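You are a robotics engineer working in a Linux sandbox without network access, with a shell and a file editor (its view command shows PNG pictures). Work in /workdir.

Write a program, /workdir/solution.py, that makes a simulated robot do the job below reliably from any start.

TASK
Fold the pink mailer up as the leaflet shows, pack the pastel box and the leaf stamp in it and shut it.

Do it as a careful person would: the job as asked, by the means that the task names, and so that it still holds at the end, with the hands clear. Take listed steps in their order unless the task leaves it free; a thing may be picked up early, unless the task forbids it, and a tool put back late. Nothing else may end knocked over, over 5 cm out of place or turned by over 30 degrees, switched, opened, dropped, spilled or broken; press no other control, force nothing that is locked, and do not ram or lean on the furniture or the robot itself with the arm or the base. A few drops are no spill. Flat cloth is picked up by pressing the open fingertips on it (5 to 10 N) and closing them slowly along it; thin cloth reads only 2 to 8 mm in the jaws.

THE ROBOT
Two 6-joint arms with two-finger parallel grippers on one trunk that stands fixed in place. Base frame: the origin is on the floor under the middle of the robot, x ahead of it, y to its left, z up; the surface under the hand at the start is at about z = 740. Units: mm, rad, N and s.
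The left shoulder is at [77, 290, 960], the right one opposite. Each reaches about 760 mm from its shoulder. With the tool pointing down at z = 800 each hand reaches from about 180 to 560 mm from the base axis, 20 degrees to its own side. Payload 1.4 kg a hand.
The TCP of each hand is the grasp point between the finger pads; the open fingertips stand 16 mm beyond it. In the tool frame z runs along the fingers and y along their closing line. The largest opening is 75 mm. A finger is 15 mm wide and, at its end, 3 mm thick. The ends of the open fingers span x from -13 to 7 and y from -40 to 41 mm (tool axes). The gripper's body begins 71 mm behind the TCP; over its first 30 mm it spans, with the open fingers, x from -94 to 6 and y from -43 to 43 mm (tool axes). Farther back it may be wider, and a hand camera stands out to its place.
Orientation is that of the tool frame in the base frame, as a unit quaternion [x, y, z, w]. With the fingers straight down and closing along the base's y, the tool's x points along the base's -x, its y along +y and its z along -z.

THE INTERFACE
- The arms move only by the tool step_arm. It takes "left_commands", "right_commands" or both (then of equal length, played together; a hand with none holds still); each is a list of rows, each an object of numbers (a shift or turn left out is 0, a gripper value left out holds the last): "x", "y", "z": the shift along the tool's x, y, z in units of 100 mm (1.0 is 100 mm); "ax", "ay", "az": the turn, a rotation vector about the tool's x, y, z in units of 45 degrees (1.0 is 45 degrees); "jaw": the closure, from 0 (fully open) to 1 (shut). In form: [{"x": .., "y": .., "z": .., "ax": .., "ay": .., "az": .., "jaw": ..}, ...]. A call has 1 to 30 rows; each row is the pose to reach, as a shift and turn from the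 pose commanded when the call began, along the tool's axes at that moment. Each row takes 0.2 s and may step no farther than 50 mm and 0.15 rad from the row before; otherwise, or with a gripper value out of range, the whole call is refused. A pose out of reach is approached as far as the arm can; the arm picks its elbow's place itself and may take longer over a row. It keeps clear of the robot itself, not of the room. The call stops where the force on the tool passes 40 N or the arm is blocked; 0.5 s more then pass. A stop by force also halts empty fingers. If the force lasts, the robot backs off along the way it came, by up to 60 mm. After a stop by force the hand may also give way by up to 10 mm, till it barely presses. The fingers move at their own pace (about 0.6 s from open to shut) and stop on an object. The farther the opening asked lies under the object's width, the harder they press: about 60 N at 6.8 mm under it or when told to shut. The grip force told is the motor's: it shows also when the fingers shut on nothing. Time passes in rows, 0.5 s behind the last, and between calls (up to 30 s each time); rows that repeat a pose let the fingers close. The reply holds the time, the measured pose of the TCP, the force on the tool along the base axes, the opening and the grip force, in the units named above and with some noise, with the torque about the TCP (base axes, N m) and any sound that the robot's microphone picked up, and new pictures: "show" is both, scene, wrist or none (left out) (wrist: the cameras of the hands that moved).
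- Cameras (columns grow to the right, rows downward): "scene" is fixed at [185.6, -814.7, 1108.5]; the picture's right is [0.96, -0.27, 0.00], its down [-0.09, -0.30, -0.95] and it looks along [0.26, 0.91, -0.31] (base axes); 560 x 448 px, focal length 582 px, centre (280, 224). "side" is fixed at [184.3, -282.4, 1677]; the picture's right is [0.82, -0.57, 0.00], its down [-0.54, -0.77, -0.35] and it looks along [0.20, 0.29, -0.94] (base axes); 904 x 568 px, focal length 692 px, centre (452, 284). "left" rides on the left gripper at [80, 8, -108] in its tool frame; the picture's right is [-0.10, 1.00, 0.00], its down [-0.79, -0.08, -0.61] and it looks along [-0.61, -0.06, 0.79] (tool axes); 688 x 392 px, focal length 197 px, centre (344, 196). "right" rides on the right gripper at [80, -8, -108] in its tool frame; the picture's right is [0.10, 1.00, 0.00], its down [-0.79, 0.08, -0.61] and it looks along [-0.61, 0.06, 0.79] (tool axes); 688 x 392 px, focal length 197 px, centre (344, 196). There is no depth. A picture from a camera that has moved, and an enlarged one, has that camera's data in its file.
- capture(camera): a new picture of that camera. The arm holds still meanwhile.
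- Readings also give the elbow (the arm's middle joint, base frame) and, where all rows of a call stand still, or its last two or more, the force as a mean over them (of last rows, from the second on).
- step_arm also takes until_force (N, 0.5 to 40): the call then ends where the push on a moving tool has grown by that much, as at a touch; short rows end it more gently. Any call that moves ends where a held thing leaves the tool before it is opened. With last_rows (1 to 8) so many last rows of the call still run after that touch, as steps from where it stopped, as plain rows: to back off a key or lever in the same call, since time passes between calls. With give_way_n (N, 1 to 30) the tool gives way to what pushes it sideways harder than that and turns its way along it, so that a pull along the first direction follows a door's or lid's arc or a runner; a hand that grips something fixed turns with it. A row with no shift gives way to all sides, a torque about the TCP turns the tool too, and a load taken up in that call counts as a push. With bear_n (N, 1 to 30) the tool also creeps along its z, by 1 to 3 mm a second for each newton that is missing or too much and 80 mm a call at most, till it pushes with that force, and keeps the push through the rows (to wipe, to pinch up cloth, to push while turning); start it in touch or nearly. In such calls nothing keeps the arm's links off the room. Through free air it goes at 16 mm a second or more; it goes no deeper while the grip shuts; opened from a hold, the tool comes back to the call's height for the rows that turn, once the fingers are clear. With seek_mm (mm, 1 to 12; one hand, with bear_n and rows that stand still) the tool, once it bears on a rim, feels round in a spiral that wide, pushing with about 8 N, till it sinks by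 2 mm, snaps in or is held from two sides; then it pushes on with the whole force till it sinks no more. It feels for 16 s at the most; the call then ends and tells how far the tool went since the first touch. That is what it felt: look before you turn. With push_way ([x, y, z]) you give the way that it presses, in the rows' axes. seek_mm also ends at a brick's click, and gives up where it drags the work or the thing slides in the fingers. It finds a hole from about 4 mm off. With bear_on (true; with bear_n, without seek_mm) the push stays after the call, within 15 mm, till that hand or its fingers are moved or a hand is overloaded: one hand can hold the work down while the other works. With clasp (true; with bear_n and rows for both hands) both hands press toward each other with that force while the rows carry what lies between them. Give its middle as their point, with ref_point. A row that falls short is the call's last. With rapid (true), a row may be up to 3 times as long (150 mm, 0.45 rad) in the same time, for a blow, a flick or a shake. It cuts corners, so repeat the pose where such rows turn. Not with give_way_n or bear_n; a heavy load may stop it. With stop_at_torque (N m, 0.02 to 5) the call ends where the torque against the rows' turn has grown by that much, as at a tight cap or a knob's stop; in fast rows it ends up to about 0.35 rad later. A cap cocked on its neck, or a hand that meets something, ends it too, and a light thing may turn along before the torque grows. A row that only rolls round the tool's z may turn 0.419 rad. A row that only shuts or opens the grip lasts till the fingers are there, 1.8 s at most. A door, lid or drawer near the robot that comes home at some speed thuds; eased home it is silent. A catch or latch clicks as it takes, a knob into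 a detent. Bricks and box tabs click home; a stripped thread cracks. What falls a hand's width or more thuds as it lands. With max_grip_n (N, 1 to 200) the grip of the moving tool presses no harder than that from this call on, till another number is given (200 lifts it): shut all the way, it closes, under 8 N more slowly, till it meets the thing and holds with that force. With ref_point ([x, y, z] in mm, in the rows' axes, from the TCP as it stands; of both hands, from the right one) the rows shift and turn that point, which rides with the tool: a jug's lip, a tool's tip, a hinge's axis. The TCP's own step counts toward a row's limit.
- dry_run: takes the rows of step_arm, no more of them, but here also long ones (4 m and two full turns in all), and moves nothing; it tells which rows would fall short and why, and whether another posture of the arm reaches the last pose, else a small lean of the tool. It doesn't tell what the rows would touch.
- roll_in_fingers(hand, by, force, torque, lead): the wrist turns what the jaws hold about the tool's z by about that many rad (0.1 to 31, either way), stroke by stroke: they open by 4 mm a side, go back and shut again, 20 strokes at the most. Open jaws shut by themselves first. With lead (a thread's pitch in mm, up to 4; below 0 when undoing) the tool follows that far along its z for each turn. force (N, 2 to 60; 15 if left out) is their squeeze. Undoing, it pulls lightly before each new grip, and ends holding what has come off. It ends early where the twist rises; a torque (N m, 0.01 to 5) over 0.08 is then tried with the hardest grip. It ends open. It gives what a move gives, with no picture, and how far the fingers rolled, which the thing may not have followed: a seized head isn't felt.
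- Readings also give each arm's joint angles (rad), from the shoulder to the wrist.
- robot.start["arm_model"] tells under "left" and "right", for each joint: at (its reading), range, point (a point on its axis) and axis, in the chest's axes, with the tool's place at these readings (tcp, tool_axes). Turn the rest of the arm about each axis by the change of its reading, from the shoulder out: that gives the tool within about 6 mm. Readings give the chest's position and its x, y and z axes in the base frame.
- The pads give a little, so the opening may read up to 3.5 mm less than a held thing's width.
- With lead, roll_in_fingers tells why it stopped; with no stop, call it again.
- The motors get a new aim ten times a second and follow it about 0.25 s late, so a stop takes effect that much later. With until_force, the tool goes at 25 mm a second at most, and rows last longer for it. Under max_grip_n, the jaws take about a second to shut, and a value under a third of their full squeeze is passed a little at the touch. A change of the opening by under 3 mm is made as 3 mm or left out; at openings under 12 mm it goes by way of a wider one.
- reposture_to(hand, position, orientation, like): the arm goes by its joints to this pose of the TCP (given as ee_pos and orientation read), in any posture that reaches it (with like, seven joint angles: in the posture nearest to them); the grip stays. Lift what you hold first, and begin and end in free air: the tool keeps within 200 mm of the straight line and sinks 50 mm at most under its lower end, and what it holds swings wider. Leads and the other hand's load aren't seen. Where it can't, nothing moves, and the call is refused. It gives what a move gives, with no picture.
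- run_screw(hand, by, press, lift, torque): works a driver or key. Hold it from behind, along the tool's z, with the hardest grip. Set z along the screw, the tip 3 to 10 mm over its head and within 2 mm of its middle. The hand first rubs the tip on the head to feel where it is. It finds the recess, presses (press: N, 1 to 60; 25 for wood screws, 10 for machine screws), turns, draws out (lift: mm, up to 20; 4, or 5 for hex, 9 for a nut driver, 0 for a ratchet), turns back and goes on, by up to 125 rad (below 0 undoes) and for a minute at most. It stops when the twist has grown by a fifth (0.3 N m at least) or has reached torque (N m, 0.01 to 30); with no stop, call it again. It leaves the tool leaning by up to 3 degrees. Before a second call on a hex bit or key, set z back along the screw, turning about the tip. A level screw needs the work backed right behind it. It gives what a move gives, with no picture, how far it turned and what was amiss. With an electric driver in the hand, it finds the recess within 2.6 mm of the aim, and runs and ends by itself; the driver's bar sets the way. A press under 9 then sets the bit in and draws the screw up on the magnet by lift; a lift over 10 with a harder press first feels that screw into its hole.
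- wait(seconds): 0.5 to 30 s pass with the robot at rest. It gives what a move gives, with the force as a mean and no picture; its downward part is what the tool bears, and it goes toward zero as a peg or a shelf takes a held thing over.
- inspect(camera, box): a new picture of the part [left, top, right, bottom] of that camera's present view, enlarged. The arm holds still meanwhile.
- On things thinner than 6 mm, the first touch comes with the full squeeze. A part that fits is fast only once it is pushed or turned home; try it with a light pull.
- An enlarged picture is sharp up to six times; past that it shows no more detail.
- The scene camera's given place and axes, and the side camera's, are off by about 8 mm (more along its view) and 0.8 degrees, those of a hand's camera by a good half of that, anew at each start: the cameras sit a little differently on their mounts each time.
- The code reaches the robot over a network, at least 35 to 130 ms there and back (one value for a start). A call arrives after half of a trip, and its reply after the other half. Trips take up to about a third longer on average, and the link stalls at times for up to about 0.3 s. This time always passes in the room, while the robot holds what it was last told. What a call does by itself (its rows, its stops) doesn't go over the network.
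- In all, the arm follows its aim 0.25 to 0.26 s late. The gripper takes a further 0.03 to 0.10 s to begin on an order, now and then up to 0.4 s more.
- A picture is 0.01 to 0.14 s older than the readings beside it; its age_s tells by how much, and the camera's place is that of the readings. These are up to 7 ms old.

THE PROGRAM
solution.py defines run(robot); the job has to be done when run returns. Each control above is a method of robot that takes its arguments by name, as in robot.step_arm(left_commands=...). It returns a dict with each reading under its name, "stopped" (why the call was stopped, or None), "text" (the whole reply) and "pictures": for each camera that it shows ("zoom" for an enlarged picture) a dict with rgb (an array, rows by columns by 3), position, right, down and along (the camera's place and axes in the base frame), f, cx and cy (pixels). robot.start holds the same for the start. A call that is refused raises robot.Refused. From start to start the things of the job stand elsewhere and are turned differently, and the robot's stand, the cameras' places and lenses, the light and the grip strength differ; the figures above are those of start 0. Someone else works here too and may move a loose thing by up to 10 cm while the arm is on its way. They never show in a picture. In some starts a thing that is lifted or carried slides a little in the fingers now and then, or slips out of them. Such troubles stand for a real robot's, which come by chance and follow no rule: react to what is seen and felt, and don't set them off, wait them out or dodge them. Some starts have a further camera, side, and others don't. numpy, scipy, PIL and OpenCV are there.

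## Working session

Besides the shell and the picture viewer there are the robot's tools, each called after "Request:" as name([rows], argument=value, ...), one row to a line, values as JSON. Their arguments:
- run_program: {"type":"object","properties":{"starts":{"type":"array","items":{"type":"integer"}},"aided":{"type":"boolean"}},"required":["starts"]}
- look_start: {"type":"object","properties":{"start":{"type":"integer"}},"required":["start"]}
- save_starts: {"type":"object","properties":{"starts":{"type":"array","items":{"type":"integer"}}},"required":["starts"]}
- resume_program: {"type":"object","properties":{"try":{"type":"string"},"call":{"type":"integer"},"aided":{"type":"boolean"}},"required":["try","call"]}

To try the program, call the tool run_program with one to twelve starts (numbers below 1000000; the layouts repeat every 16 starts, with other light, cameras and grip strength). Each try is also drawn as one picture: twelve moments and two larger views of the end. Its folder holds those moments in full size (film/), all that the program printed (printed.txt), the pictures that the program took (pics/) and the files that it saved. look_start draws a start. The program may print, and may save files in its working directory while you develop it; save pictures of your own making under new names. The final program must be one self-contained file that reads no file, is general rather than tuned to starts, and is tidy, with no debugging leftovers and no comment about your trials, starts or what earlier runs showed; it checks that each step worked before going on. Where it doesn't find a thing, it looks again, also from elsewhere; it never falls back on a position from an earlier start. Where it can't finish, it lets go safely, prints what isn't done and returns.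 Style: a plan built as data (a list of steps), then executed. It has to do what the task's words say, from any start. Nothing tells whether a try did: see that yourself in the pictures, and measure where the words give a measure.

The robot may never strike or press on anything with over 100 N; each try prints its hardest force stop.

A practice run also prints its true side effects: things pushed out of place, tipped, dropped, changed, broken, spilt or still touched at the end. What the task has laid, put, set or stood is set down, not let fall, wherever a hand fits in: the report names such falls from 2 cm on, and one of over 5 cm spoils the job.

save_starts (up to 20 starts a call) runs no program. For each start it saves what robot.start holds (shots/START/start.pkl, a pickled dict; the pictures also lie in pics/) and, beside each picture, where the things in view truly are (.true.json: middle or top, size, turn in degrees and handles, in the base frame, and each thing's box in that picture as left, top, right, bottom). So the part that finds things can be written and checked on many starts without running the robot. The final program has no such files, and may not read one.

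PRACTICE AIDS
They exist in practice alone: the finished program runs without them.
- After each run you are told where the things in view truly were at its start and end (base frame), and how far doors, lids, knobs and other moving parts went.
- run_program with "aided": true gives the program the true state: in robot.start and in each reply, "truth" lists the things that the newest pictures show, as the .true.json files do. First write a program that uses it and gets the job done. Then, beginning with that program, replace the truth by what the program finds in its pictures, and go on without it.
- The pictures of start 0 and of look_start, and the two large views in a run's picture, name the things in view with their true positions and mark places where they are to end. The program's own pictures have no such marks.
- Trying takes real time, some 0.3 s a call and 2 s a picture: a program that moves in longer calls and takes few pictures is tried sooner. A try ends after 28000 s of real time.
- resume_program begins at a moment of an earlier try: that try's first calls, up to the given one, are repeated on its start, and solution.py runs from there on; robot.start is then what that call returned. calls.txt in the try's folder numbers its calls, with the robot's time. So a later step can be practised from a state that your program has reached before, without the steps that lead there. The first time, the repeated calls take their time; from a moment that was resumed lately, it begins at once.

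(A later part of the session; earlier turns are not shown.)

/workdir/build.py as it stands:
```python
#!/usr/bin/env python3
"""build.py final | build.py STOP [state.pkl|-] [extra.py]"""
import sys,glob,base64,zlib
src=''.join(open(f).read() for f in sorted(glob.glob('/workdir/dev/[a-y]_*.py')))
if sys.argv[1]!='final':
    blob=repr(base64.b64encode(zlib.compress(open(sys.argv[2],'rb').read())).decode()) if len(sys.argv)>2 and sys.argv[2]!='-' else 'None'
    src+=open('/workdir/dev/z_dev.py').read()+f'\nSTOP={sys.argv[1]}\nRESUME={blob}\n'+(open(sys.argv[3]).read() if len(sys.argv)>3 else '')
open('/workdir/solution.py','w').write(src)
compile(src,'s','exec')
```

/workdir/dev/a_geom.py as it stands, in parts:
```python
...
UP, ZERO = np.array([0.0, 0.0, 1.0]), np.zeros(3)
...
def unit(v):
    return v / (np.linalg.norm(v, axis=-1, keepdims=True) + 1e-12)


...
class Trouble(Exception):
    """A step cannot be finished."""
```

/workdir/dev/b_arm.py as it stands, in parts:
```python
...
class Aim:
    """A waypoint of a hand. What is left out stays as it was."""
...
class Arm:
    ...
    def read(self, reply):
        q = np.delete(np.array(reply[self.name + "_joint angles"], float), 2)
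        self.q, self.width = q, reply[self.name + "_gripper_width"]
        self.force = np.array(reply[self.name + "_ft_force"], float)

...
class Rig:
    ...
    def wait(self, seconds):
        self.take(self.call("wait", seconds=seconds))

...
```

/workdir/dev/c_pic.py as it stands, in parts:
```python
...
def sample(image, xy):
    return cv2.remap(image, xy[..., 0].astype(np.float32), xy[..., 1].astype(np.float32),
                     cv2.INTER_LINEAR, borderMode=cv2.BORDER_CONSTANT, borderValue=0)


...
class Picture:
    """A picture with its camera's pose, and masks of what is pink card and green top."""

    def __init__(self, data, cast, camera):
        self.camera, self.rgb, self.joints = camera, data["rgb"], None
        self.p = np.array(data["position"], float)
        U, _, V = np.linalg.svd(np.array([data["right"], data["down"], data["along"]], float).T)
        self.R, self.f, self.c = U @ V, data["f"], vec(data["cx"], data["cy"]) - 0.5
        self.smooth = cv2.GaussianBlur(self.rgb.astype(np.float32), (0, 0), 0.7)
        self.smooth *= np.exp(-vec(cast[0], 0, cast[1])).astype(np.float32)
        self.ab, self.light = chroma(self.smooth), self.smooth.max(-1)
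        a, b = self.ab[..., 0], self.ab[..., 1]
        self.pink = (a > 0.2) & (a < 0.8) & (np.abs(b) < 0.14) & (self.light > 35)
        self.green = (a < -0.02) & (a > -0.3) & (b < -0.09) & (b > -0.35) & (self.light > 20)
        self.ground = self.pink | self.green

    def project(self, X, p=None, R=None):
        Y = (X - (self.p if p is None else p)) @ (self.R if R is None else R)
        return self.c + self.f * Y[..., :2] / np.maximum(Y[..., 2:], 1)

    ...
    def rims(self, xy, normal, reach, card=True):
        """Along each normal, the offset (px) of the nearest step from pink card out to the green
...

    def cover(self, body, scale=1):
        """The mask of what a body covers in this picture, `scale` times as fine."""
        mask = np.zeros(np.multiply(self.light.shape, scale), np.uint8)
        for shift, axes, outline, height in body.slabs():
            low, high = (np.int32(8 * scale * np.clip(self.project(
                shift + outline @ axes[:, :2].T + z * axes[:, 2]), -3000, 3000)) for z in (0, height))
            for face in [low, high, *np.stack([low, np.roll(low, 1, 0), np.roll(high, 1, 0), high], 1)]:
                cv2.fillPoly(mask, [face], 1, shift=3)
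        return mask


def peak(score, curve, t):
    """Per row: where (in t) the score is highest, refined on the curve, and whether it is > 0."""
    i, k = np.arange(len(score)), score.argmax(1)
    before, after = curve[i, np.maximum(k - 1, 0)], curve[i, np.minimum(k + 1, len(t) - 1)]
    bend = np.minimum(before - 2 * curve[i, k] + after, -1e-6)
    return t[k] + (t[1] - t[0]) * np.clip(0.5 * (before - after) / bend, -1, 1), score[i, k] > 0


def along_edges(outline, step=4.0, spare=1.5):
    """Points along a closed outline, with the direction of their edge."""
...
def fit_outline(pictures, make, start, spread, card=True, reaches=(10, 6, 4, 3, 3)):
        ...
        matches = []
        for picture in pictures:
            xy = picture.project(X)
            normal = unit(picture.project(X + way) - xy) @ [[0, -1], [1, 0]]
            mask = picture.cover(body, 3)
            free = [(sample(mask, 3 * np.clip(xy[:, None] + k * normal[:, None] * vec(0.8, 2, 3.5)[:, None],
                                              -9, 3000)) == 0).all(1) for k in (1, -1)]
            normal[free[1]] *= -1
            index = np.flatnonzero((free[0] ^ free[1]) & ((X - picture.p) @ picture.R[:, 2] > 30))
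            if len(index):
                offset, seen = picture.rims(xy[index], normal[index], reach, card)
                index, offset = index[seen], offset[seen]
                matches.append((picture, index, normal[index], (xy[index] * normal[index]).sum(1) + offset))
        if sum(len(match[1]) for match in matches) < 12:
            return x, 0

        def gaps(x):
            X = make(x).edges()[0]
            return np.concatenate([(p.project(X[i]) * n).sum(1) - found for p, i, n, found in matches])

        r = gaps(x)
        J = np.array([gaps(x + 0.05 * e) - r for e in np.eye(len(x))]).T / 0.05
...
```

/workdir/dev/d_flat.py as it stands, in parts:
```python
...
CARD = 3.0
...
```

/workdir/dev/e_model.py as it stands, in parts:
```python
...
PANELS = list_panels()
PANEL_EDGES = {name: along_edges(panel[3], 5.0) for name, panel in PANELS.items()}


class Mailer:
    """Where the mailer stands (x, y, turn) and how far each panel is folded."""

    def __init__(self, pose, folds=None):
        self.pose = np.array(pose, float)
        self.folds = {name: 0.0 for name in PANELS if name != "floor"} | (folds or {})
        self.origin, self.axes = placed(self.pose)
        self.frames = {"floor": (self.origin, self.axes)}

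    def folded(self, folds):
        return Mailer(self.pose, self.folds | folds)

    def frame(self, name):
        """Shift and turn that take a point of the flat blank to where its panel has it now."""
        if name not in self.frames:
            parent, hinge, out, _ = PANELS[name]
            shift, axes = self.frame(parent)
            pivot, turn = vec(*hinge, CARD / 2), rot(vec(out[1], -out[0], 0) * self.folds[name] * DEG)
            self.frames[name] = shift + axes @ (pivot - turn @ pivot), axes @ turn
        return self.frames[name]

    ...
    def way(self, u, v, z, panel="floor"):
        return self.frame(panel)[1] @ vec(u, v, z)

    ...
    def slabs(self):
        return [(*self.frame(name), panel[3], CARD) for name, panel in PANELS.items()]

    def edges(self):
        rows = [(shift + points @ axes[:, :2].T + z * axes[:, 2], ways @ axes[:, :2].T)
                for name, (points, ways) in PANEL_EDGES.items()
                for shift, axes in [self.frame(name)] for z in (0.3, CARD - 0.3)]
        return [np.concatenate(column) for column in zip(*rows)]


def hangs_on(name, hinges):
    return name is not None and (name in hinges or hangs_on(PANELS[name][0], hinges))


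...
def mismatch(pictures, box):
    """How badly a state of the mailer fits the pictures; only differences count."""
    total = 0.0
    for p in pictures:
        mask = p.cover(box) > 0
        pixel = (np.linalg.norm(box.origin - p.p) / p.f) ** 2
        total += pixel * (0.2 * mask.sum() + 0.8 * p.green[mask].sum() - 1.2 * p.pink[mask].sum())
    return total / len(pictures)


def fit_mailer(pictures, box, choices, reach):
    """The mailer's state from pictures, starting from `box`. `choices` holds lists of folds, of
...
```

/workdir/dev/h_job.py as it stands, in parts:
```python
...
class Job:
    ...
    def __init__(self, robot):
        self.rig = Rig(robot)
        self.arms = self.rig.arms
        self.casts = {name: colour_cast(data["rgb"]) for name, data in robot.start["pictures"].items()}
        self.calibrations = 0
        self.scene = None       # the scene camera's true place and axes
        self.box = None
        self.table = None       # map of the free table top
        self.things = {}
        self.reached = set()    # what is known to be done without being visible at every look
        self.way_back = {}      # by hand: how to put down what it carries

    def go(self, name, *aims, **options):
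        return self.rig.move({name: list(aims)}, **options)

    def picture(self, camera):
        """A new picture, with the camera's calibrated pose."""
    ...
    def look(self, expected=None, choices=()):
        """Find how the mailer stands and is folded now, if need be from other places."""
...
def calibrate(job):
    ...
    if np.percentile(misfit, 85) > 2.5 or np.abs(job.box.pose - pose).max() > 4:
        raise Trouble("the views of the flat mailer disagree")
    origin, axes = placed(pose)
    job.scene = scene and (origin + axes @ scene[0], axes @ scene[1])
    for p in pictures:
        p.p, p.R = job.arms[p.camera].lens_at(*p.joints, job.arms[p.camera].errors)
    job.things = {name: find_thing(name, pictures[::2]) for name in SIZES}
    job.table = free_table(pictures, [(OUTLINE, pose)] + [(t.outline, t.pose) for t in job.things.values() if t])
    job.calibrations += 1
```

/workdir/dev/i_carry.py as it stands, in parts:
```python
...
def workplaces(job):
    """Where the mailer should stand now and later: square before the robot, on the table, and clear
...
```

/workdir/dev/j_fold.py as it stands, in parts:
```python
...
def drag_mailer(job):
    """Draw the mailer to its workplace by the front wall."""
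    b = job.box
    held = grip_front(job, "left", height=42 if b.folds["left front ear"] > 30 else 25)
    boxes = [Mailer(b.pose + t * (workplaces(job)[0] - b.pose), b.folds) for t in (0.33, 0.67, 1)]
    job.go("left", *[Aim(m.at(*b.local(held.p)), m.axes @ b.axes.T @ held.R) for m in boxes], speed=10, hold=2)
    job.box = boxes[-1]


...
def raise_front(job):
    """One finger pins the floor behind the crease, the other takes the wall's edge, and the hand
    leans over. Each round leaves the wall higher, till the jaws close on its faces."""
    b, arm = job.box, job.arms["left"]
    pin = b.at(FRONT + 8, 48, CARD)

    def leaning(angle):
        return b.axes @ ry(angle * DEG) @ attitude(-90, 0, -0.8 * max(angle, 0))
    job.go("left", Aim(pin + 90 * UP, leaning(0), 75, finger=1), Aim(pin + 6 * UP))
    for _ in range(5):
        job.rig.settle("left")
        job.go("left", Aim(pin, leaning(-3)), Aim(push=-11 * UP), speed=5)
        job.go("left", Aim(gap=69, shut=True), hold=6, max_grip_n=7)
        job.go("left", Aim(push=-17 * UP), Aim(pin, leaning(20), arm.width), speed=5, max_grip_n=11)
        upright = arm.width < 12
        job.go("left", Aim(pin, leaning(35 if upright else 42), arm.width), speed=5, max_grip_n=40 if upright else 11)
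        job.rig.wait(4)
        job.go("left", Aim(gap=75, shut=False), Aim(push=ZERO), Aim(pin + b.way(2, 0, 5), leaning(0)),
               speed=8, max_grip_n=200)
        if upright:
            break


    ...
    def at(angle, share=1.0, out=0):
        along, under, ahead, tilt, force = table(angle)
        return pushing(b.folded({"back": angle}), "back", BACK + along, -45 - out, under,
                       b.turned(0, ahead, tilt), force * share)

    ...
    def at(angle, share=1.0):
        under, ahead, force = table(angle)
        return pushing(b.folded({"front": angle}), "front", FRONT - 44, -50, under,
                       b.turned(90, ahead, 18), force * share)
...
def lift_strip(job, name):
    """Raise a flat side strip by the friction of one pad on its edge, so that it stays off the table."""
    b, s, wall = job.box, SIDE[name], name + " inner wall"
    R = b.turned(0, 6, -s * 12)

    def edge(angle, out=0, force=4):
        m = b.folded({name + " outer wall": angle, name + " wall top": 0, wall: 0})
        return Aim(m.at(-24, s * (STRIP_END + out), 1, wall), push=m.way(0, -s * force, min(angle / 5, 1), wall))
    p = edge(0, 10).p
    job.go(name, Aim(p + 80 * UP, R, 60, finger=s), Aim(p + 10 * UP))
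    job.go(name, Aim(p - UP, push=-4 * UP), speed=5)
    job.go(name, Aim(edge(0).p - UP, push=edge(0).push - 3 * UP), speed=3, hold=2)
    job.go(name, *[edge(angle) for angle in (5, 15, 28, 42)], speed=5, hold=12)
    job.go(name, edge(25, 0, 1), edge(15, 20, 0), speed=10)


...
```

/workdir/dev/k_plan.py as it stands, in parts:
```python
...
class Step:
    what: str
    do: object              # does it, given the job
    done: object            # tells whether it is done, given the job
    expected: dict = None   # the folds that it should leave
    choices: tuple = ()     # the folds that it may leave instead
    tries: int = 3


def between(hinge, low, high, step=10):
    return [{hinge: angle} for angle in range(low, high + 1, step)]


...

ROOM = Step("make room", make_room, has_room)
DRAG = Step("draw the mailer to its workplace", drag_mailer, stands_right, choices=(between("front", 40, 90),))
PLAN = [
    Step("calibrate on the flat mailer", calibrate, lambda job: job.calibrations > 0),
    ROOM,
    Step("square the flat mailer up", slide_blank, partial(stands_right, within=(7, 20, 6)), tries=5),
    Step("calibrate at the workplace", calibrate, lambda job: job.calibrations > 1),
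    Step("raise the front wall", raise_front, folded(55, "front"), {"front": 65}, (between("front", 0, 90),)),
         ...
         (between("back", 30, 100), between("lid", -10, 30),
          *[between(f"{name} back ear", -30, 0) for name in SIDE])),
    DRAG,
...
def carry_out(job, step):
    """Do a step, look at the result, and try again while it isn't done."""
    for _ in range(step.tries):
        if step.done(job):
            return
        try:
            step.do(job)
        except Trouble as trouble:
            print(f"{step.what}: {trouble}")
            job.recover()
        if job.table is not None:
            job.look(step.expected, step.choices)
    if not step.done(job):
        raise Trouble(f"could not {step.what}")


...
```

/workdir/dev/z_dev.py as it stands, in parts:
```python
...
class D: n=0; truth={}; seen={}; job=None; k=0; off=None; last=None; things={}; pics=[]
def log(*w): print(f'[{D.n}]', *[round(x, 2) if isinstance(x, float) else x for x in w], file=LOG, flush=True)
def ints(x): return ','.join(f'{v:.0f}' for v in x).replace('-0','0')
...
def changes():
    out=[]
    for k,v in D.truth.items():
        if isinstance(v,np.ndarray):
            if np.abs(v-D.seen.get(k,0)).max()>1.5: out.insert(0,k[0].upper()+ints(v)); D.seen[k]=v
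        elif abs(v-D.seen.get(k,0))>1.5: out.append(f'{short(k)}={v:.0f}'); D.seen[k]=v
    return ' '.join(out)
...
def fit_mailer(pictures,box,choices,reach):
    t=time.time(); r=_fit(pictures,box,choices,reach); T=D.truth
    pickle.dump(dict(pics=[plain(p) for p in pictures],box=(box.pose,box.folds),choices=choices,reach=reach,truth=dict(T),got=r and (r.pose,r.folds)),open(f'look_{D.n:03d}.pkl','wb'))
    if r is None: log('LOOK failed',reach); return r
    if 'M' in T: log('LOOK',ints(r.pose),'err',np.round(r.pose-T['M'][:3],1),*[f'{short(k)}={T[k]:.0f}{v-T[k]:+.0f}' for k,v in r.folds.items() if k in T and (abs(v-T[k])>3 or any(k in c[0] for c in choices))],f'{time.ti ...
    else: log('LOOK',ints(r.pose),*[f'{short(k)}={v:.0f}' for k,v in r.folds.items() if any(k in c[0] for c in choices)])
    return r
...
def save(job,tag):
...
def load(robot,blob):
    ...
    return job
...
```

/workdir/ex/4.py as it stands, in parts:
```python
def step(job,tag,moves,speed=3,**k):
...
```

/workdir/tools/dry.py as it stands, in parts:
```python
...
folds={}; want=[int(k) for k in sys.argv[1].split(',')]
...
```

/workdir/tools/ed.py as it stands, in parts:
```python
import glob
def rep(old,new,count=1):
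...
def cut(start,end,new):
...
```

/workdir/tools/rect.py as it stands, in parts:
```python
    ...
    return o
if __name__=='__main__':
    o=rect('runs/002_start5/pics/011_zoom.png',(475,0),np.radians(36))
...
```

```bash
cd /workdir; grep -A14 CRASH runs/065_start0/log.txt | cut -c1-200; awk '/STEP 4/,0' runs/065_start0/log.txt | grep -vE 'LOOK|let_go' | cut -c1-170 | sed -E 's/\[ +/[/g; s/  +/ /g' | head -90
```

```text
[320] END CRASH                                       ~~~~~~~~~^^^^^^^^^^^^^^^^^^^^^^^^
  File "solution.py", line 1650, in carry_out
    if step.done(job):
       ~~~~~~~~~^^^^^
  File "solution.py", line 1191, in has_room
    return all(thing and not in_the_way(job, thing) for thing in job.things.values())
  File "solution.py", line 1191, in <genexpr>
    return all(thing and not in_the_way(job, thing) for thing in job.things.values())
                             ~~~~~~~~~~^^^^^^^^^^^^
  File "solution.py", line 1174, in in_the_way
    return (room_needed(job) & footprint([(thing.outline, thing.pose)])).any()
            ~~~~~~~~~~~^^^^^
  File "solution.py", line 1076, in room_needed
    stops = [job.box.pose] + workplaces(job) * (job.box.folds["back"] < 70)
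                             ~~~~~~~~~~~~~~~~^~~~~~~~~~~~~~~~~~~~~~~~~~~~~~
[189] STEP 4 raise the front wall
[190] raise_front 8 | L -45,48,10 m -1,0,1 f 0,0,-1 w74.9
[195] raise_front 11 | L -47,49,2 m -3,1,0 f 0,0,-9 w74.5
[196] raise_front 12 M366,4,4,0 | L -52,49,1 m -6,1,-1 f 1,0,-11 w63.7
[197] raise_front 13 F=24 | L -57,51,4 m -9,2,0 f 1,0,-17 w54.9
[198] raise_front 15 F=46 | L -53,51,6 m -8,2,4 f 2,-1,-17 w54.9
[200] raise_front 17 M369,4,4,0 F=22 | L -40,47,9 m 1,-1,1 f 0,0,0 w74.9
[205] raise_front 11 | L -46,51,2 m -2,3,-1 f 0,0,-8 w74.5
[206] raise_front 12 M367,4,4,0 | L -54,50,1 m -4,2,-1 f 1,0,-11 w56.0
[207] raise_front 13 F=66 | L -53,49,3 m -2,1,-2 f 0,0,-15 w41.6
[208] raise_front 15 F=126 | L -50,51,4 m 8,3,-12 f 0,0,-11 w2.4
[210] raise_front 17 F=72 | L -41,47,8 m 0,-1,0 f 0,0,0 w74.9
[212] raise_front 11 | L -48,50,1 m -4,2,-1 f 1,0,-10 w74.5
[213] raise_front 12 M361,4,4,0 | L -56,50,1 m 1,2,-1 f 0,0,-10 w42.3
[214] raise_front 13 M358,4,5,0 F=109 | L -61,51,4 m 2,3,-6 f 0,0,-12 w2.1
[215] raise_front 15 M368,12,11,5 lo=5 lfe=-7 F=125 lbe=5 | L -52,54,6 m -9,6,3 f 4,-2,-13 w2.4
[217] raise_front 17 M373,12,11,0 lo=1 lfe=-0 F=73 lbe=1 | L -42,50,9 m 0,2,0 f 0,0,0 w74.9
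[221] STEP 5 draw the mailer to its workplace
[222] grip_front 7 | L -62,46,23 m -2,2,-2 f 0,1,3 w42.0
[223] grip_front 8 F=90 | L -52,43,25 m -1,-1,0 f 0,1,1 w2.4
[224] drag_mailer 5 M354,4,1,1 F=88 | L -64,49,26 m 3,-1,1 f 0,0,0 w2.4
[226] park 12 M357,8,-1,0 F=73 | L -27,199,129 m -2,-1,-1 f 0,1,2
[229] STEP 6 raise the back wall
[230] grip_front 7 | L -59,50,8 m 1,0,0 f 0,0,-1 w42.7
[231] grip_front 8 M359,8,-1,0 F=90 | L -52,51,8 m -1,1,0 f 0,0,-1 w2.1
[232] raise_back 4 | R 76,-54,4 m 2,-4,-2 f 0,1,-15
[233] raise_back 9 M412,8,-2,90 F=19 B=90 | L 58,51,109 m -26,1,10 f 4,-1,-2 w2.4
[235] raise_back 11 M385,9,-2,59 F=40 B=59 | L 3,52,96 m -6,2,0 f 1,-1,-2 w2.4
[236] raise_back 12 M388,8,-1,58 B=57 | R 89,-219,119 m -1,1,-1 f 1,0,0
[237] raise_back 14 M362,7,-1,0 F=89 B=44 | L -49,50,7 m 2,0,-1 f -1,1,-6 w2.1
[238] raise_back 15 M362,7,-1,3 F=127 | L -44,50,11 m 3,0,5 f 1,0,-7 w2.4
[239] raise_back 16 M359,9,-1,0 F=70 B=42 | L -55,52,7 m -1,2,-1 f 1,-1,-10 w2.1
[245] STEP 7 set the back wall upright
[246] hold_strip 3 | L -9,144,3 m -4,3,-3 f 0,1,-19 w67.5
[247] set_back 15 | R 180,-47,84 m -1,-2,-5 f 0,0,0
[248] set_back 16 lbe=-2 B=136 | R 14,-41,44 m -11,4,5 f -1,0,-5
[249] set_back 17 rbe=-8 lbe=-8 B=142 | R 9,-42,37 m -9,3,6 f -3,1,-18
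[251] set_back 19 rbe=-13 lbe=-13 B=149 | R 76,-174,42 m 1,1,0 f 0,0,0
[252] park 12 B=88 | R -23,-200,131 m 0,1,1 f 0,0,0
[257] STEP 8 draw the mailer to its workplace
[258] grip_front 7 | L -63,45,25 m -1,1,0 f 0,0,0 w46.2
[259] grip_front 8 F=90 B=84 | L -51,43,25 m 0,-1,0 f 0,0,0 w2.4
[260] drag_mailer 5 M374,4,0,0 | L -38,38,25 m -2,0,0 f 0,0,0 w2.4
[262] park 12 M380,8,-3,0 | L -26,201,128 m -1,1,-2 f 0,0,1
[265] STEP 9 set the front wall upright
[266] hold_strip 3 F=71 B=82 | L -8,144,2 m -3,3,-4 f 0,1,-20 w67.9
[267] set_front 11 | R -91,-51,24 m -1,-1,-1 f 0,0,0
[268] set_front 12 F=128 | R -26,-49,39 m 1,1,1 f 3,0,-2
[269] set_front 13 rfe=-6 lfe=-7 F=141 | R -19,-50,31 m -1,0,0 f 6,0,-16
[271] set_front 15 rfe=-12 lfe=-12 F=88 | R -76,-50,39 m 0,0,0 f 0,0,1
[277] STEP 10 fold the right ears in
[278] hold_strip 3 | L -8,143,2 m -3,2,-4 f 0,1,-19 w67.5
[279] fold_ears 15 | R 78,-113,12 m -1,0,0 f 0,0,0
[281] fold_ears 16 rbe=154 B=78 | R 34,-52,19 m 2,1,3 f 0,-1,1
[282] fold_ears 17 rbe=86 | R 18,-171,77 m 0,0,-1 f 0,0,1
[283] fold_ears 15 | R -81,-116,11 m -3,-2,-2 f 0,0,1
[285] fold_ears 16 rfe=157 F=81 | R -34,-53,16 m -4,0,0 f 0,1,0
[286] fold_ears 17 rfe=88 | R -16,-170,77 m 1,1,0 f 0,-1,1
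[292] STEP 11 fold the left ears in
[293] hold_strip 3 | R -8,-145,2 m -3,-4,-4 f 0,0,-19 w68.2
[294] fold_ears 15 rt=2 | L 82,114,15 m 2,0,6 f 0,0,0
[296] fold_ears 16 lbe=152 B=76 | L 35,54,21 m 2,1,3 f 1,-1,0
[297] fold_ears 17 lbe=85 | L 18,171,80 m -2,0,-1 f 0,0,1
[298] fold_ears 15 | L -81,114,8 m -2,0,-2 f 0,0,1
[300] fold_ears 16 lfe=158 | L -37,54,18 m -4,1,0 f -1,0,0
[301] fold_ears 17 lfe=88 | L -21,170,79 m -2,-1,-1 f 0,1,1
[307] STEP 12 square the front and back walls
[308] hold_strip 3 | R -7,-146,1 m -2,-5,-5 f 0,1,-21 w67.9
[309] square_walls 10 | L 83,54,41 m 0,-1,0 f 0,1,0
[310] square_walls 11 M379,7,-2,0 B=93 | L 55,55,51 m -1,0,-1 f -4,0,0
[311] square_walls 12 | L -1,190,100 m -1,0,0 f 0,0,1
[312] square_walls 14 | L -87,66,32 m -3,1,-1 f 1,0,0
[313] square_walls 15 M387,8,-5,2 F=93 | L -49,68,48 m 5,3,1 f 3,-1,-1
[314] square_walls 16 M387,8,-5,0 F=88 B=88 | L -85,173,84 m 0,-2,2 f 0,2,3
[320] END CRASH ~~~~~~~~~^^^^^^^^^^^^^^^^^^^^^^^^
 File "solution.py", line 1650, in carry_out
 if step.done(job):
 ~~~~~~~~~^^^^^
 File "solution.py", line 1191, in has_room
 return all(thing and not in_the_way(job, thing) for thing in job.things.values())
 File "solution.py", line 1191, in <genexpr>
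 return all(thing and not in_the_way(job, thing) for thing in job.things.values())
 ~~~~~~~~~~^^^^^^^^^^^^
 File "solution.py", line 1174, in in_the_way
 return (room_needed(job) & footprint([(thing.outline, thing.pose)])).any()
 ~~~~~~~~~~~^^^^^
 File "solution.py", line 1076, in room_needed
 stops = [job.box.pose] + workplaces(job) * (job.box.folds["back"] < 70)
 ~~~~~~~~~~~~~~~~^~~~~~~~~~~~~~~~~~~~~~~~~~~~~~
TypeError: can't multiply sequence by non-int of type 'numpy.bool'
```

```bash
cd /workdir; cat tools/show.py tools/lib.py; ls runs/065_start3/*.pkl | xargs -n1 basename | tr '\n' ' '
```

```text
import sys,glob,os
sys.path.append('tools'); from mont import mont
# show.py [cols] [width] [pattern] [rundir]
cols=int(sys.argv[1]) if len(sys.argv)>1 else 4; w=int(sys.argv[2]) if len(sys.argv)>2 else 400
pat=sys.argv[3] if len(sys.argv)>3 else 's*.jpg'
d=sys.argv[4] if len(sys.argv)>4 else max(glob.glob('runs/*'),key=lambda x:int(os.path.basename(x).split('_')[0]))
F=sorted(f for p in pat.split(',') for f in glob.glob(d+'/'+p))
mont(F,'v/a.png',cols,w,[os.path.basename(f) for f in F]); print(d,len(F))
import glob
exec(''.join(open(f).read() for f in sorted(glob.glob('/workdir/dev/[a-y]_*.py'))))
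np.set_printoptions(precision=2, suppress=True, linewidth=200)
find_061l.pkl find_061p.pkl find_066p.pkl find_081p.pkl find_084l.pkl find_093l.pkl find_168l.pkl find_168p.pkl look_061.pkl look_064.pkl look_097.pkl look_107.pkl look_168.pkl look_171.pkl look_205.pkl look_214.pkl look_230.pkl look_242.pkl look_250.pkl look_265.pkl look_280.pkl look_293.pkl look_306.pkl st_000_k0.pkl st_064_k1.pkl st_097_k2.pkl st_107_k3.pkl st_171_k4.pkl st_205_k5.pkl st_214_k6.pkl st_230_k7.pkl st_242_k8.pkl st_250_k10.pkl st_265_k11.pkl st_280_k12.pkl st_293_k12.pkl 
```

```bash
cd /workdir; cat > tools/lk.py <<'E'
"""lk.py show file | lk.py eval glob : re-run looks offline"""
import sys,pickle,io,time,glob
exec(open('/workdir/tools/lib.py').read())
from PIL import Image
def ints(x): return ','.join(f'{v:.0f}' for v in x).replace('-0','0')
def short(n): return {'front':'F','back':'B','lid':'L','tuck':'T'}.get(n) or n[0]+{'front ear':'fe','back ear':'be','outer wall':'o','wall top':'t','inner wall':'i','wing':'w'}[n.split(' ',1)[1]]
def pics(d): return [Picture(dict(p,rgb=np.array(Image.open(io.BytesIO(p['png'])))),p['cast'],p['camera']) for p in d['pics']]
def draw(P,bodies,half=190,out=560,centre=None):
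    c=centre if centre is not None else bodies[0][0].at(0,0,50); x,y=P.project(c); q=half*P.f/np.linalg.norm(c-P.p)
    if P.camera!='scene': q*=1.05
    k=out/(2*q); A=np.array([[k,0,-k*(x-q)],[0,k,-k*(y-q*0.8)]]); im=cv2.warpAffine(P.rgb,A,(out,int(out*0.8)),flags=cv2.INTER_CUBIC)
    for b,col in bodies:
        if col is None: continue
        for shift,axes,o,h in b.slabs():
            xy=P.project(shift+o@axes[:,:2].T+h/2*axes[:,2])@A[:,:2].T+A[:,2]
            cv2.polylines(im,[np.int32(np.clip(xy,-3000,3000)*8)],True,col,1,cv2.LINE_AA,3)
    return im
def report(d,r):
    T=d['truth']
    if r is None: return 'FAILED'
    if 'M' not in T: return ' '.join(f'{short(k)}={v:.0f}' for k,v in r.folds.items() if any(k in c[0] for c in d['choices']))
    return ' '.join([str(np.round(r.pose-T['M'][:3],1))]+[f'{short(k)}={T[k]:.0f}{v-T[k]:+.0f}' for k,v in r.folds.items() if k in T and abs(v-T[k])>2.5])
def one(f):
    d=pickle.load(open(f,'rb')); t=time.time(); r=fit_mailer(pics(d),Mailer(*d['box']),d['choices'],d['reach'])
    return f"{f[5:-4].replace('_start','s').replace('/look','')} {report(d,r)} {time.time()-t:.0f}s"
if __name__=='__main__':
    if sys.argv[1]=='show':
        rows=[]
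        for f in sys.argv[3:]:
            d=pickle.load(open(f,'rb')); PP=pics(d); r=fit_mailer(PP,Mailer(*d['box']),d['choices'],d['reach']); print(report(d,r))
            b=r or Mailer(*d['box']); row=[]
            for mode in sys.argv[2]:
                row=[draw(P,[(b,(0,0,255) if mode=='o' else None)],out=520) for P in PP]
                rows.append(np.hstack(row+[row[0]*0]*(3-len(row))))
        Image.fromarray(np.vstack(rows)).save('/workdir/v/a.png')
    else:
        from multiprocessing import Pool
        F=sorted(f for g in sys.argv[2:] for f in glob.glob(g))
        with Pool(2) as p: print('\n'.join(p.map(one,F,1)))
E
python3 tools/lk.py show po runs/065_start3/look_280.pkl
```

```text
[-3.   2.2 -0. ] lfe=87+18 lbe=85+10 rbe=86+9
```

View /workdir/v/a.png

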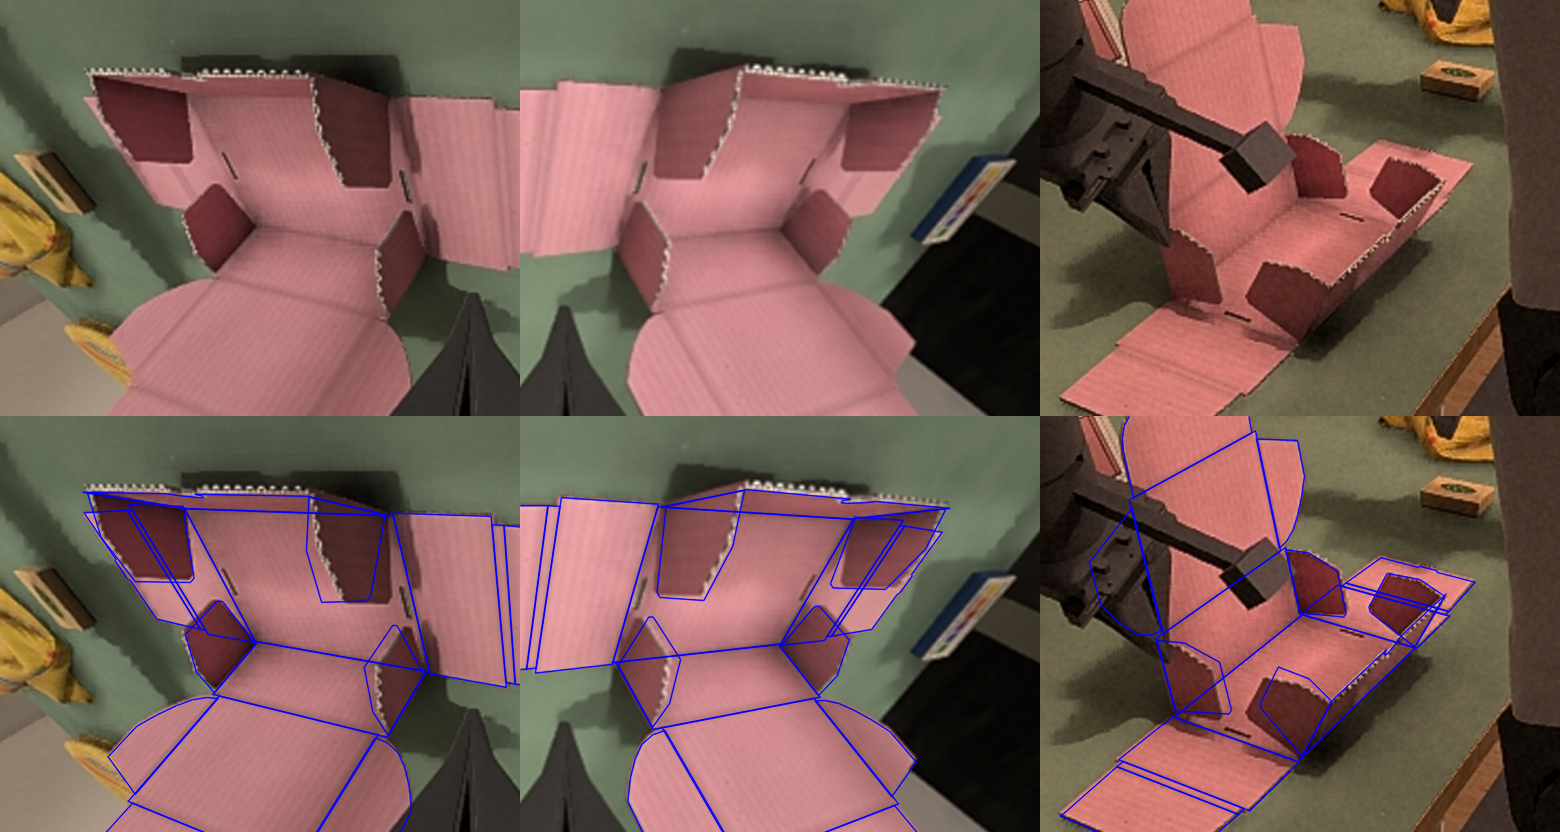

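```bash
cd /workdir; cat > /tmp/t.py <<'E'
import sys; sys.argv=['x']; __name__='m'
exec(open('/workdir/tools/lk.py').read())
rows=[]
for f in ['runs/065_start3/look_280.pkl','runs/065_start0/look_320.pkl']:
    d=pickle.load(open(f,'rb')); PP=pics(d); b=Mailer(*d['got'])
    for P in (PP[0],PP[2]):
        rgb=P.rgb; row=[draw(P,[(b,None)],out=400)]
        g=P.rgb[...,1].astype(np.float32)
        a=P.ab[...,0]
        for m in (np.sqrt(np.maximum(cv2.cornerMinEigenVal(np.log(g+20),3),0))*2500, (cv2.morphologyEx(a,cv2.MORPH_CLOSE,np.ones((5,5)))-a)*1200, (~P.ground)*255.):
            P.rgb=np.repeat(np.clip(m,0,255).astype(np.uint8)[...,None],3,2); row.append(draw(P,[(b,None)],out=400))
        rows.append(np.hstack(row))
Image.fromarray(np.vstack(rows)).save('/workdir/v/a.png')
E
python3 /tmp/t.py
```

```text
(no output)
```

View /workdir/v/a.png

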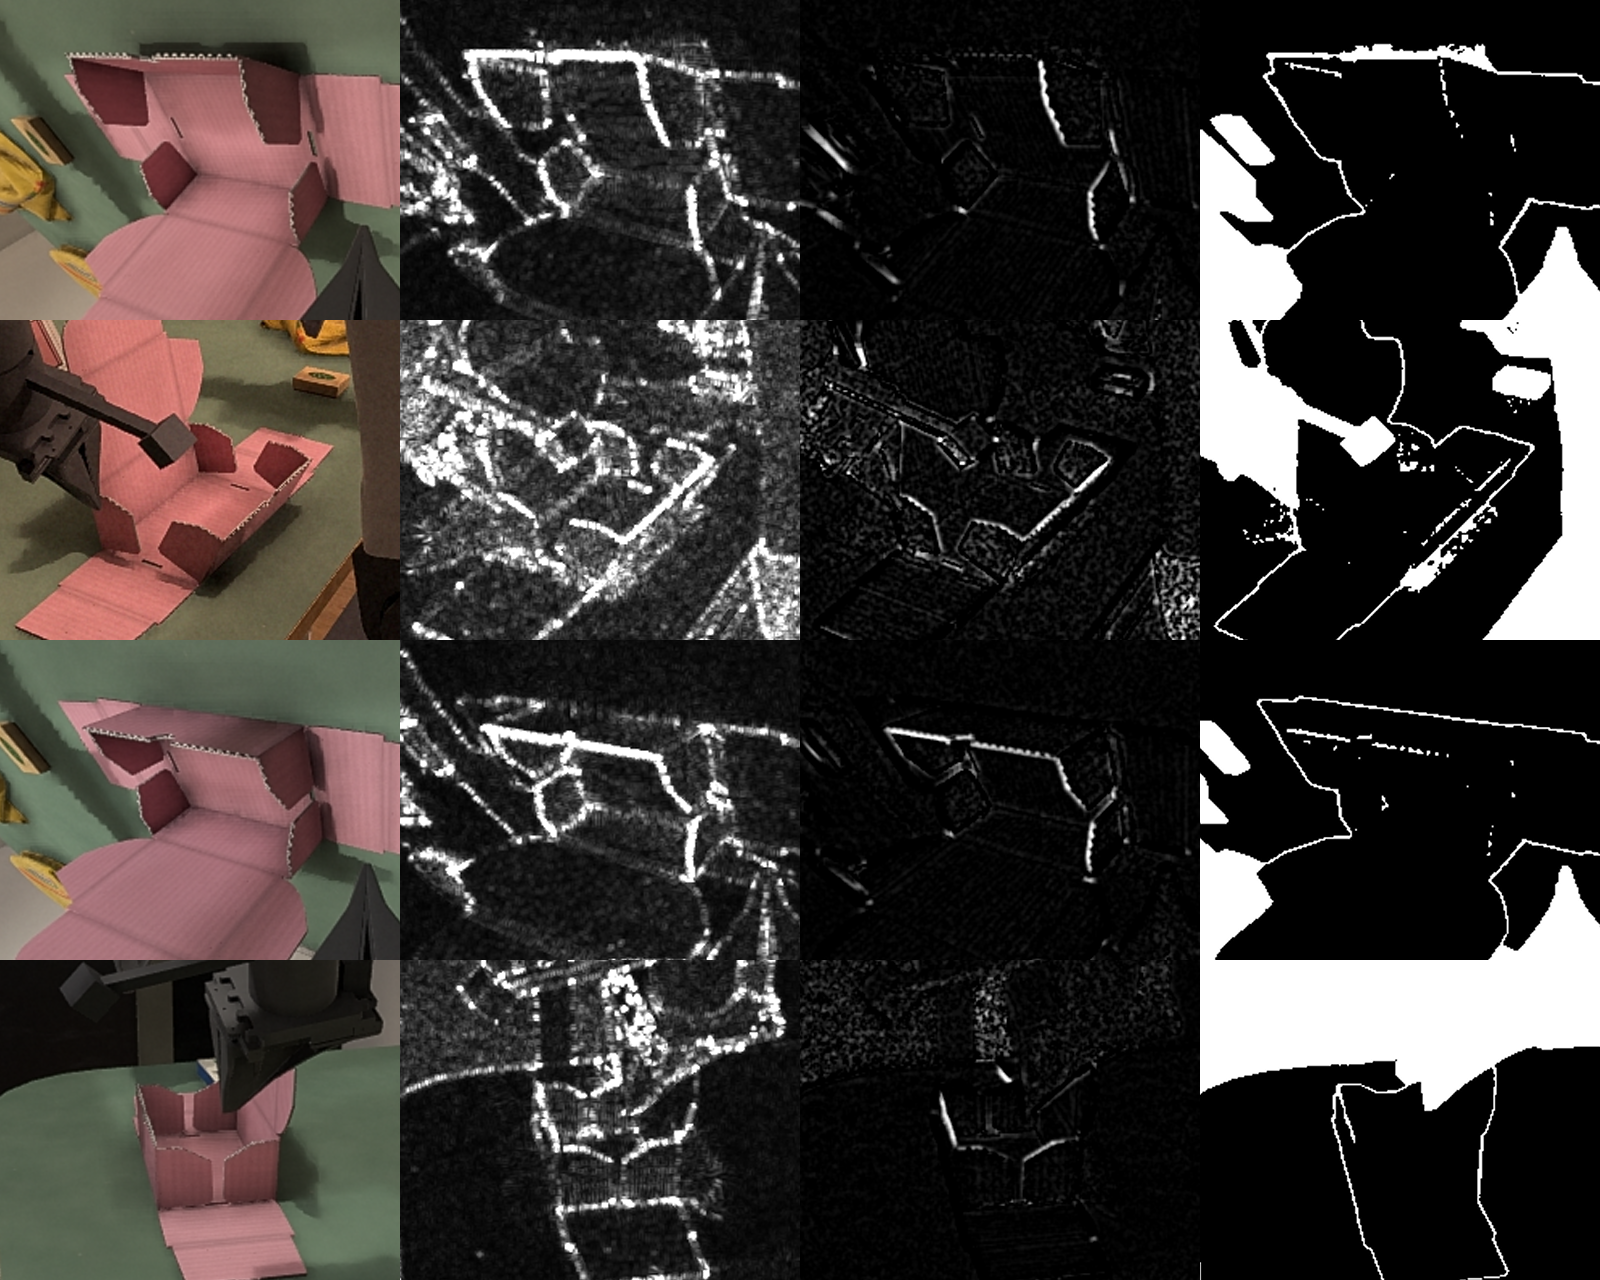

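```bash
cd /workdir; cat > /tmp/e.py <<'E'
import sys; sys.path.append('/workdir/tools')
from ed import *
rep("""    stops = [job.box.pose] + workplaces(job) * (job.box.folds["back"] < 70)
""","""    stops = [job.box.pose] + (workplaces(job) if job.box.folds["back"] < 70 else [])
""")
rep('''    """A picture with its camera's pose, and masks of what is pink card and green top."""''',
    '''    """A picture with its camera's pose, masks of what is pink card and green top, and a map of the
    thin pale lines that are the card's cut edges."""''')
rep("""        self.ground = self.pink | self.green
""","""        self.ground = self.pink | self.green
        self.near_card = cv2.dilate(self.pink.astype(np.float32), np.ones((7, 7))) * (self.light > 45)
        dip = cv2.morphologyEx(np.hypot(a, b), cv2.MORPH_BLACKHAT, np.ones((5, 5)))
        self.pale = cv2.GaussianBlur(np.clip(dip / 0.12 - 0.3, 0, 1.5) * self.near_card, (0, 0), 1.0)
""")
rep("""    def cover(self, body, scale=1):""",'''    def cuts(self, xy, normal, reach):
        """Along each normal, the offset (px) of the nearest cut edge."""
        t = np.arange(-reach, reach + 0.01, 0.5)
        pale = sample(self.pale, np.clip(xy[:, None] + normal[:, None] * t[None, :, None], -9, 3000))
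        return peak((pale - 0.25) * (1 - 0.5 * np.abs(t) / (reach + 1)), pale, t)

    def cover(self, body, scale=1):''')
rep("""            index = np.flatnonzero((free[0] ^ free[1]) & ((X - picture.p) @ picture.R[:, 2] > 30))
            if len(index):
                offset, seen = picture.rims(xy[index], normal[index], reach, card)
                index, offset = index[seen], offset[seen]
                matches.append((picture, index, normal[index], (xy[index] * normal[index]).sum(1) + offset))
""","""            kinds = [(np.flatnonzero(free[0] ^ free[1]), partial(picture.rims, card=card))]
            if card:
                kinds = [(kinds[0][0][kinds[0][0] >= len(CUT_POINTS)], kinds[0][1]), (body.cuts_seen(picture.p, X), picture.cuts)]
            for index, search in kinds:
                index = index[(X[index] - picture.p) @ picture.R[:, 2] > 30]
                if len(index):
                    offset, seen = search(xy[index], normal[index], reach)
                    index, offset = index[seen], offset[seen]
                    matches.append((picture, index, normal[index], (xy[index] * normal[index]).sum(1) + offset))
""")
rep("""            kinds = [(np.flatnonzero(free[0] ^ free[1]), partial(picture.rims, card=card))]
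            if card:
                kinds = [(kinds[0][0][kinds[0][0] >= len(CUT_POINTS)], kinds[0][1]), (body.cuts_seen(picture.p, X), picture.cuts)]
""","""            rims = np.flatnonzero(free[0] ^ free[1])
            kinds = ([(rims[rims >= CUT_COUNT], picture.rims), (body.cuts_seen(picture.p), picture.cuts)] if card
                     else [(rims, partial(picture.rims, card=False))])
""")
rep('''PANEL_EDGES = {name: along_edges(panel[3], 5.0) for name, panel in PANELS.items()}
''','''PANEL_EDGES = {name: along_edges(panel[3], 5.0) for name, panel in PANELS.items()}


def on_panel(name, uv):
    """Which of these points of the flat blank belong to a panel."""
    outline = PANELS[name][3]
    a, b = outline - uv[:, None], np.roll(outline, -1, 0) - uv[:, None]
    return np.abs(np.arctan2(a[..., 0] * b[..., 1] - a[..., 1] * b[..., 0], (a * b).sum(-1)).sum(1)) > 3


def cut_edges(name):
    """Points, directions and outward normals of a panel's edges that are cut across the flutes."""
    points, ways = PANEL_EDGES[name]
    out = ways @ [[0, -1], [1, 0]]
    out[on_panel(name, points + out)] *= -1
    free = (np.abs(ways[:, 1]) > 0.6) & ~np.any([on_panel(other, points + 4 * out) for other in PANELS
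                                                 if name == PANELS[other][0] or other == PANELS[name][0]], 0)
    return points[free], ways[free], out[free]


PANEL_CUTS = {name: cut_edges(name) for name in PANELS}
CUT_COUNT = sum(len(points) for points, _, _ in PANEL_CUTS.values())
''')
cut("""    def edges(self):
        rows = [(shift + points""","""

def hangs_on""",'''    def lay(self, edges, z):
        """Edges of the flat blank (points and directions, by panel), as they stand now."""
        rows = [(shift + z * axes[:, 2] + points @ axes[:, :2].T, *[way @ axes[:, :2].T for way in ways])
                for name, (points, *ways) in edges.items() for shift, axes in [self.frame(name)]]
        return [np.concatenate(column) for column in zip(*rows)]

    def edges(self):
        """Points and directions: first the middles of the cut edges, then the rims of both faces."""
        return [np.concatenate(column) for column in zip(
            self.lay(PANEL_CUTS, CARD / 2), self.lay(PANEL_EDGES, 0.3), self.lay(PANEL_EDGES, CARD - 0.3))]

    def cuts_seen(self, eye):
        """The numbers of the points on cut edges that face an eye and that no panel hides from it."""
        X, _, out = self.lay(PANEL_CUTS, CARD / 2)
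        index = np.flatnonzero((unit(eye - X) * out).sum(1) > 0.35)
        for name in PANELS:
            shift, axes = self.frame(name)
            a, b = ((p - shift) @ axes - CARD / 2 * UP for p in (X[index] + out[index], eye))
            crossing = a + (b - a) * (a[:, 2] / (a[:, 2] - b[2] + 1e-9))[:, None]
            index = index[~((a[:, 2] * b[2] < -1) & on_panel(name, crossing[:, :2]))]
        return index
''')
rep("""        total += pixel * (0.2 * mask.sum() + 0.8 * p.green[mask].sum() - 1.2 * p.pink[mask].sum())
""","""        total += pixel * (0.2 * mask.sum() + 0.8 * p.green[mask].sum() - 1.2 * p.pink[mask].sum())
        xy = np.clip(p.project(box.lay(PANEL_CUTS, CARD / 2)[0]), -9, 3000)[None]
        pale = cv2.dilate(p.pale, np.ones((3, 3))).clip(0, 0.7) - 0.2 * p.near_card
        total -= 30 * sample(pale, xy)[0, box.cuts_seen(p.p)].sum()
""")
E
python3 /tmp/e.py; time python3 tools/lk.py eval 'runs/065*/look_[23]*.pkl'
```

```text
065s0_221 [ 3.4 -3.8  0.3] 1s
065s0_229 [ 3.9 -4.   0. ] 1s
065s0_245 [ 3.2 -4.2  0.3] 1s
065s0_257 [ 3.2 -3.2  0.2] 2s
065s0_265 [ 3.7 -4.5 -0.2] F=76-5 1s
065s0_277 [ 4.3 -4.1 -0.3] 1s
065s0_292 [ 3.1 -3.8 -0.4] 1s
065s0_307 [ 2.6 -4.5 -0.1] lfe=88-3 rbe=86+8 1s
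065s0_320 [ 2.8 -4.5  0.1] lbe=85+5 rbe=86+7 1s
065s3_205 [-2.   2.4  0.5] 1s
065s3_214 [-2.1  2.1  0.4] 1s
065s3_230 [-2.9  2.5 -0.3] 1s
065s3_242 [-2.5  2.4  0.6] 1s
065s3_250 [-2.1  2.7  0.1] F=77-5 1s
065s3_265 [-2.7  2.  -0.2] rbe=86+4 1s
065s3_280 [-3.   2.2 -0. ] rbe=86+8 1s
065s3_293 [-2.7  2.1 -0.2] lfe=87+18 lbe=84+9 rbe=86+8 1s
065s3_306 [-3.2  2.5  0.5] lfe=87+18 lbe=84+9 rbe=86+8 1s
real	0m11.995s
user	0m21.629s
sys	0m0.648s
```

```bash
cd /workdir; cat > /tmp/e.py <<'E'
import sys; sys.path.append('/workdir/tools')
from ed import *
rep("""    tries: int = 3
""","""    tries: int = 3
    needed: bool = True     # even where it looks done beforehand
""")
rep("""ROOM = Step("make room", make_room, has_room)""","""ROOM = Step("make room", make_room, has_room, needed=False)""")
rep("""stands_right, choices=(between("front", 40, 90),))""","""stands_right, choices=(between("front", 40, 90),), needed=False)""")
rep("""calibrate, lambda job: job.calibrations > 0)""","""calibrate, calibrated)""")
rep("""calibrate, lambda job: job.calibrations > 1)""","""calibrate, calibrated)""")
rep("""within=(7, 20, 6)), tries=5)""","""within=(7, 20, 6)), tries=5, needed=False)""")
rep("""    job.calibrations += 1
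""","""

def calibrated(job):
    return job.table is not None
""")
rep("""        self.calibrations = 0
""","")
rep("""    for _ in range(step.tries):
        if step.done(job):
            return
        try:""","""    if not step.needed and step.done(job):
        return
    for _ in range(step.tries):
        try:""")
rep("""        if job.table is not None:
            job.look(step.expected, step.choices)
    if not step.done(job):
        raise Trouble(f"could not {step.what}")
""","""        if calibrated(job):
            job.look(step.expected, step.choices)
        if step.done(job):
            return
    raise Trouble(f"could not {step.what}")
""")
rep("""        job.rig.wait(4)
        job.go("left", Aim(gap=75, shut=False), Aim(push=ZERO), Aim(pin + b.way(2, 0, 5), leaning(0)),
               speed=8, max_grip_n=200)
        if upright:""","""        job.rig.wait(4)
        upright = arm.width < 12
        job.go("left", Aim(gap=75, shut=False), Aim(push=ZERO), Aim(pin + b.way(2, 0, 5), leaning(0)),
               speed=8, max_grip_n=200)
        if upright:""")
rep("def log(*w): print(f'[{D.n}]',","T0=time.time()\ndef log(*w): print(f'[{D.n}]'+(f'{time.time()-T0:.0f}s' if w[0]=='STEP' else ''),")
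E
python3 /tmp/e.py; ls -l --time-style=full-iso runs/065_start*/{st_*,film.png} | awk '{print $7,$9}' | cut -c1-8,19- | tr '\n' ' '; ./build.py 21 runs/065_start0/st_307_k12.pkl
```

```text
00:00:00 runs/065_start0/film.png 19:24:28 runs/065_start0/st_000_k0.pkl 19:26:50 runs/065_start0/st_064_k1.pkl 19:28:09 runs/065_start0/st_105_k2.pkl 19:28:42 runs/065_start0/st_115_k2.pkl 19:29:11 runs/065_start0/st_125_k3.pkl 19:31:35 runs/065_start0/st_189_k4.pkl 19:33:14 runs/065_start0/st_221_k5.pkl 19:33:40 runs/065_start0/st_229_k6.pkl 19:35:17 runs/065_start0/st_245_k7.pkl 19:36:00 runs/065_start0/st_257_k8.pkl 19:36:22 runs/065_start0/st_265_k9.pkl 19:37:04 runs/065_start0/st_277_k10.pkl 19:38:11 runs/065_start0/st_292_k11.pkl 19:39:22 runs/065_start0/st_307_k12.pkl 00:00:00 runs/065_start3/film.png 19:24:32 runs/065_start3/st_000_k0.pkl 19:26:49 runs/065_start3/st_064_k1.pkl 19:28:07 runs/065_start3/st_097_k2.pkl 19:28:39 runs/065_start3/st_107_k3.pkl 19:30:59 runs/065_start3/st_171_k4.pkl 19:32:48 runs/065_start3/st_205_k5.pkl 19:33:10 runs/065_start3/st_214_k6.pkl 19:34:54 runs/065_start3/st_230_k7.pkl 19:35:43 runs/065_start3/st_242_k8.pkl 19:36:00 runs/065_start3/st_250_k10.pkl 19:36:52 runs/065_start3/st_265_k11.pkl 19:37:52 runs/065_start3/st_280_k12.pkl 19:38:51 runs/065_start3/st_293_k12.pkl 
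```

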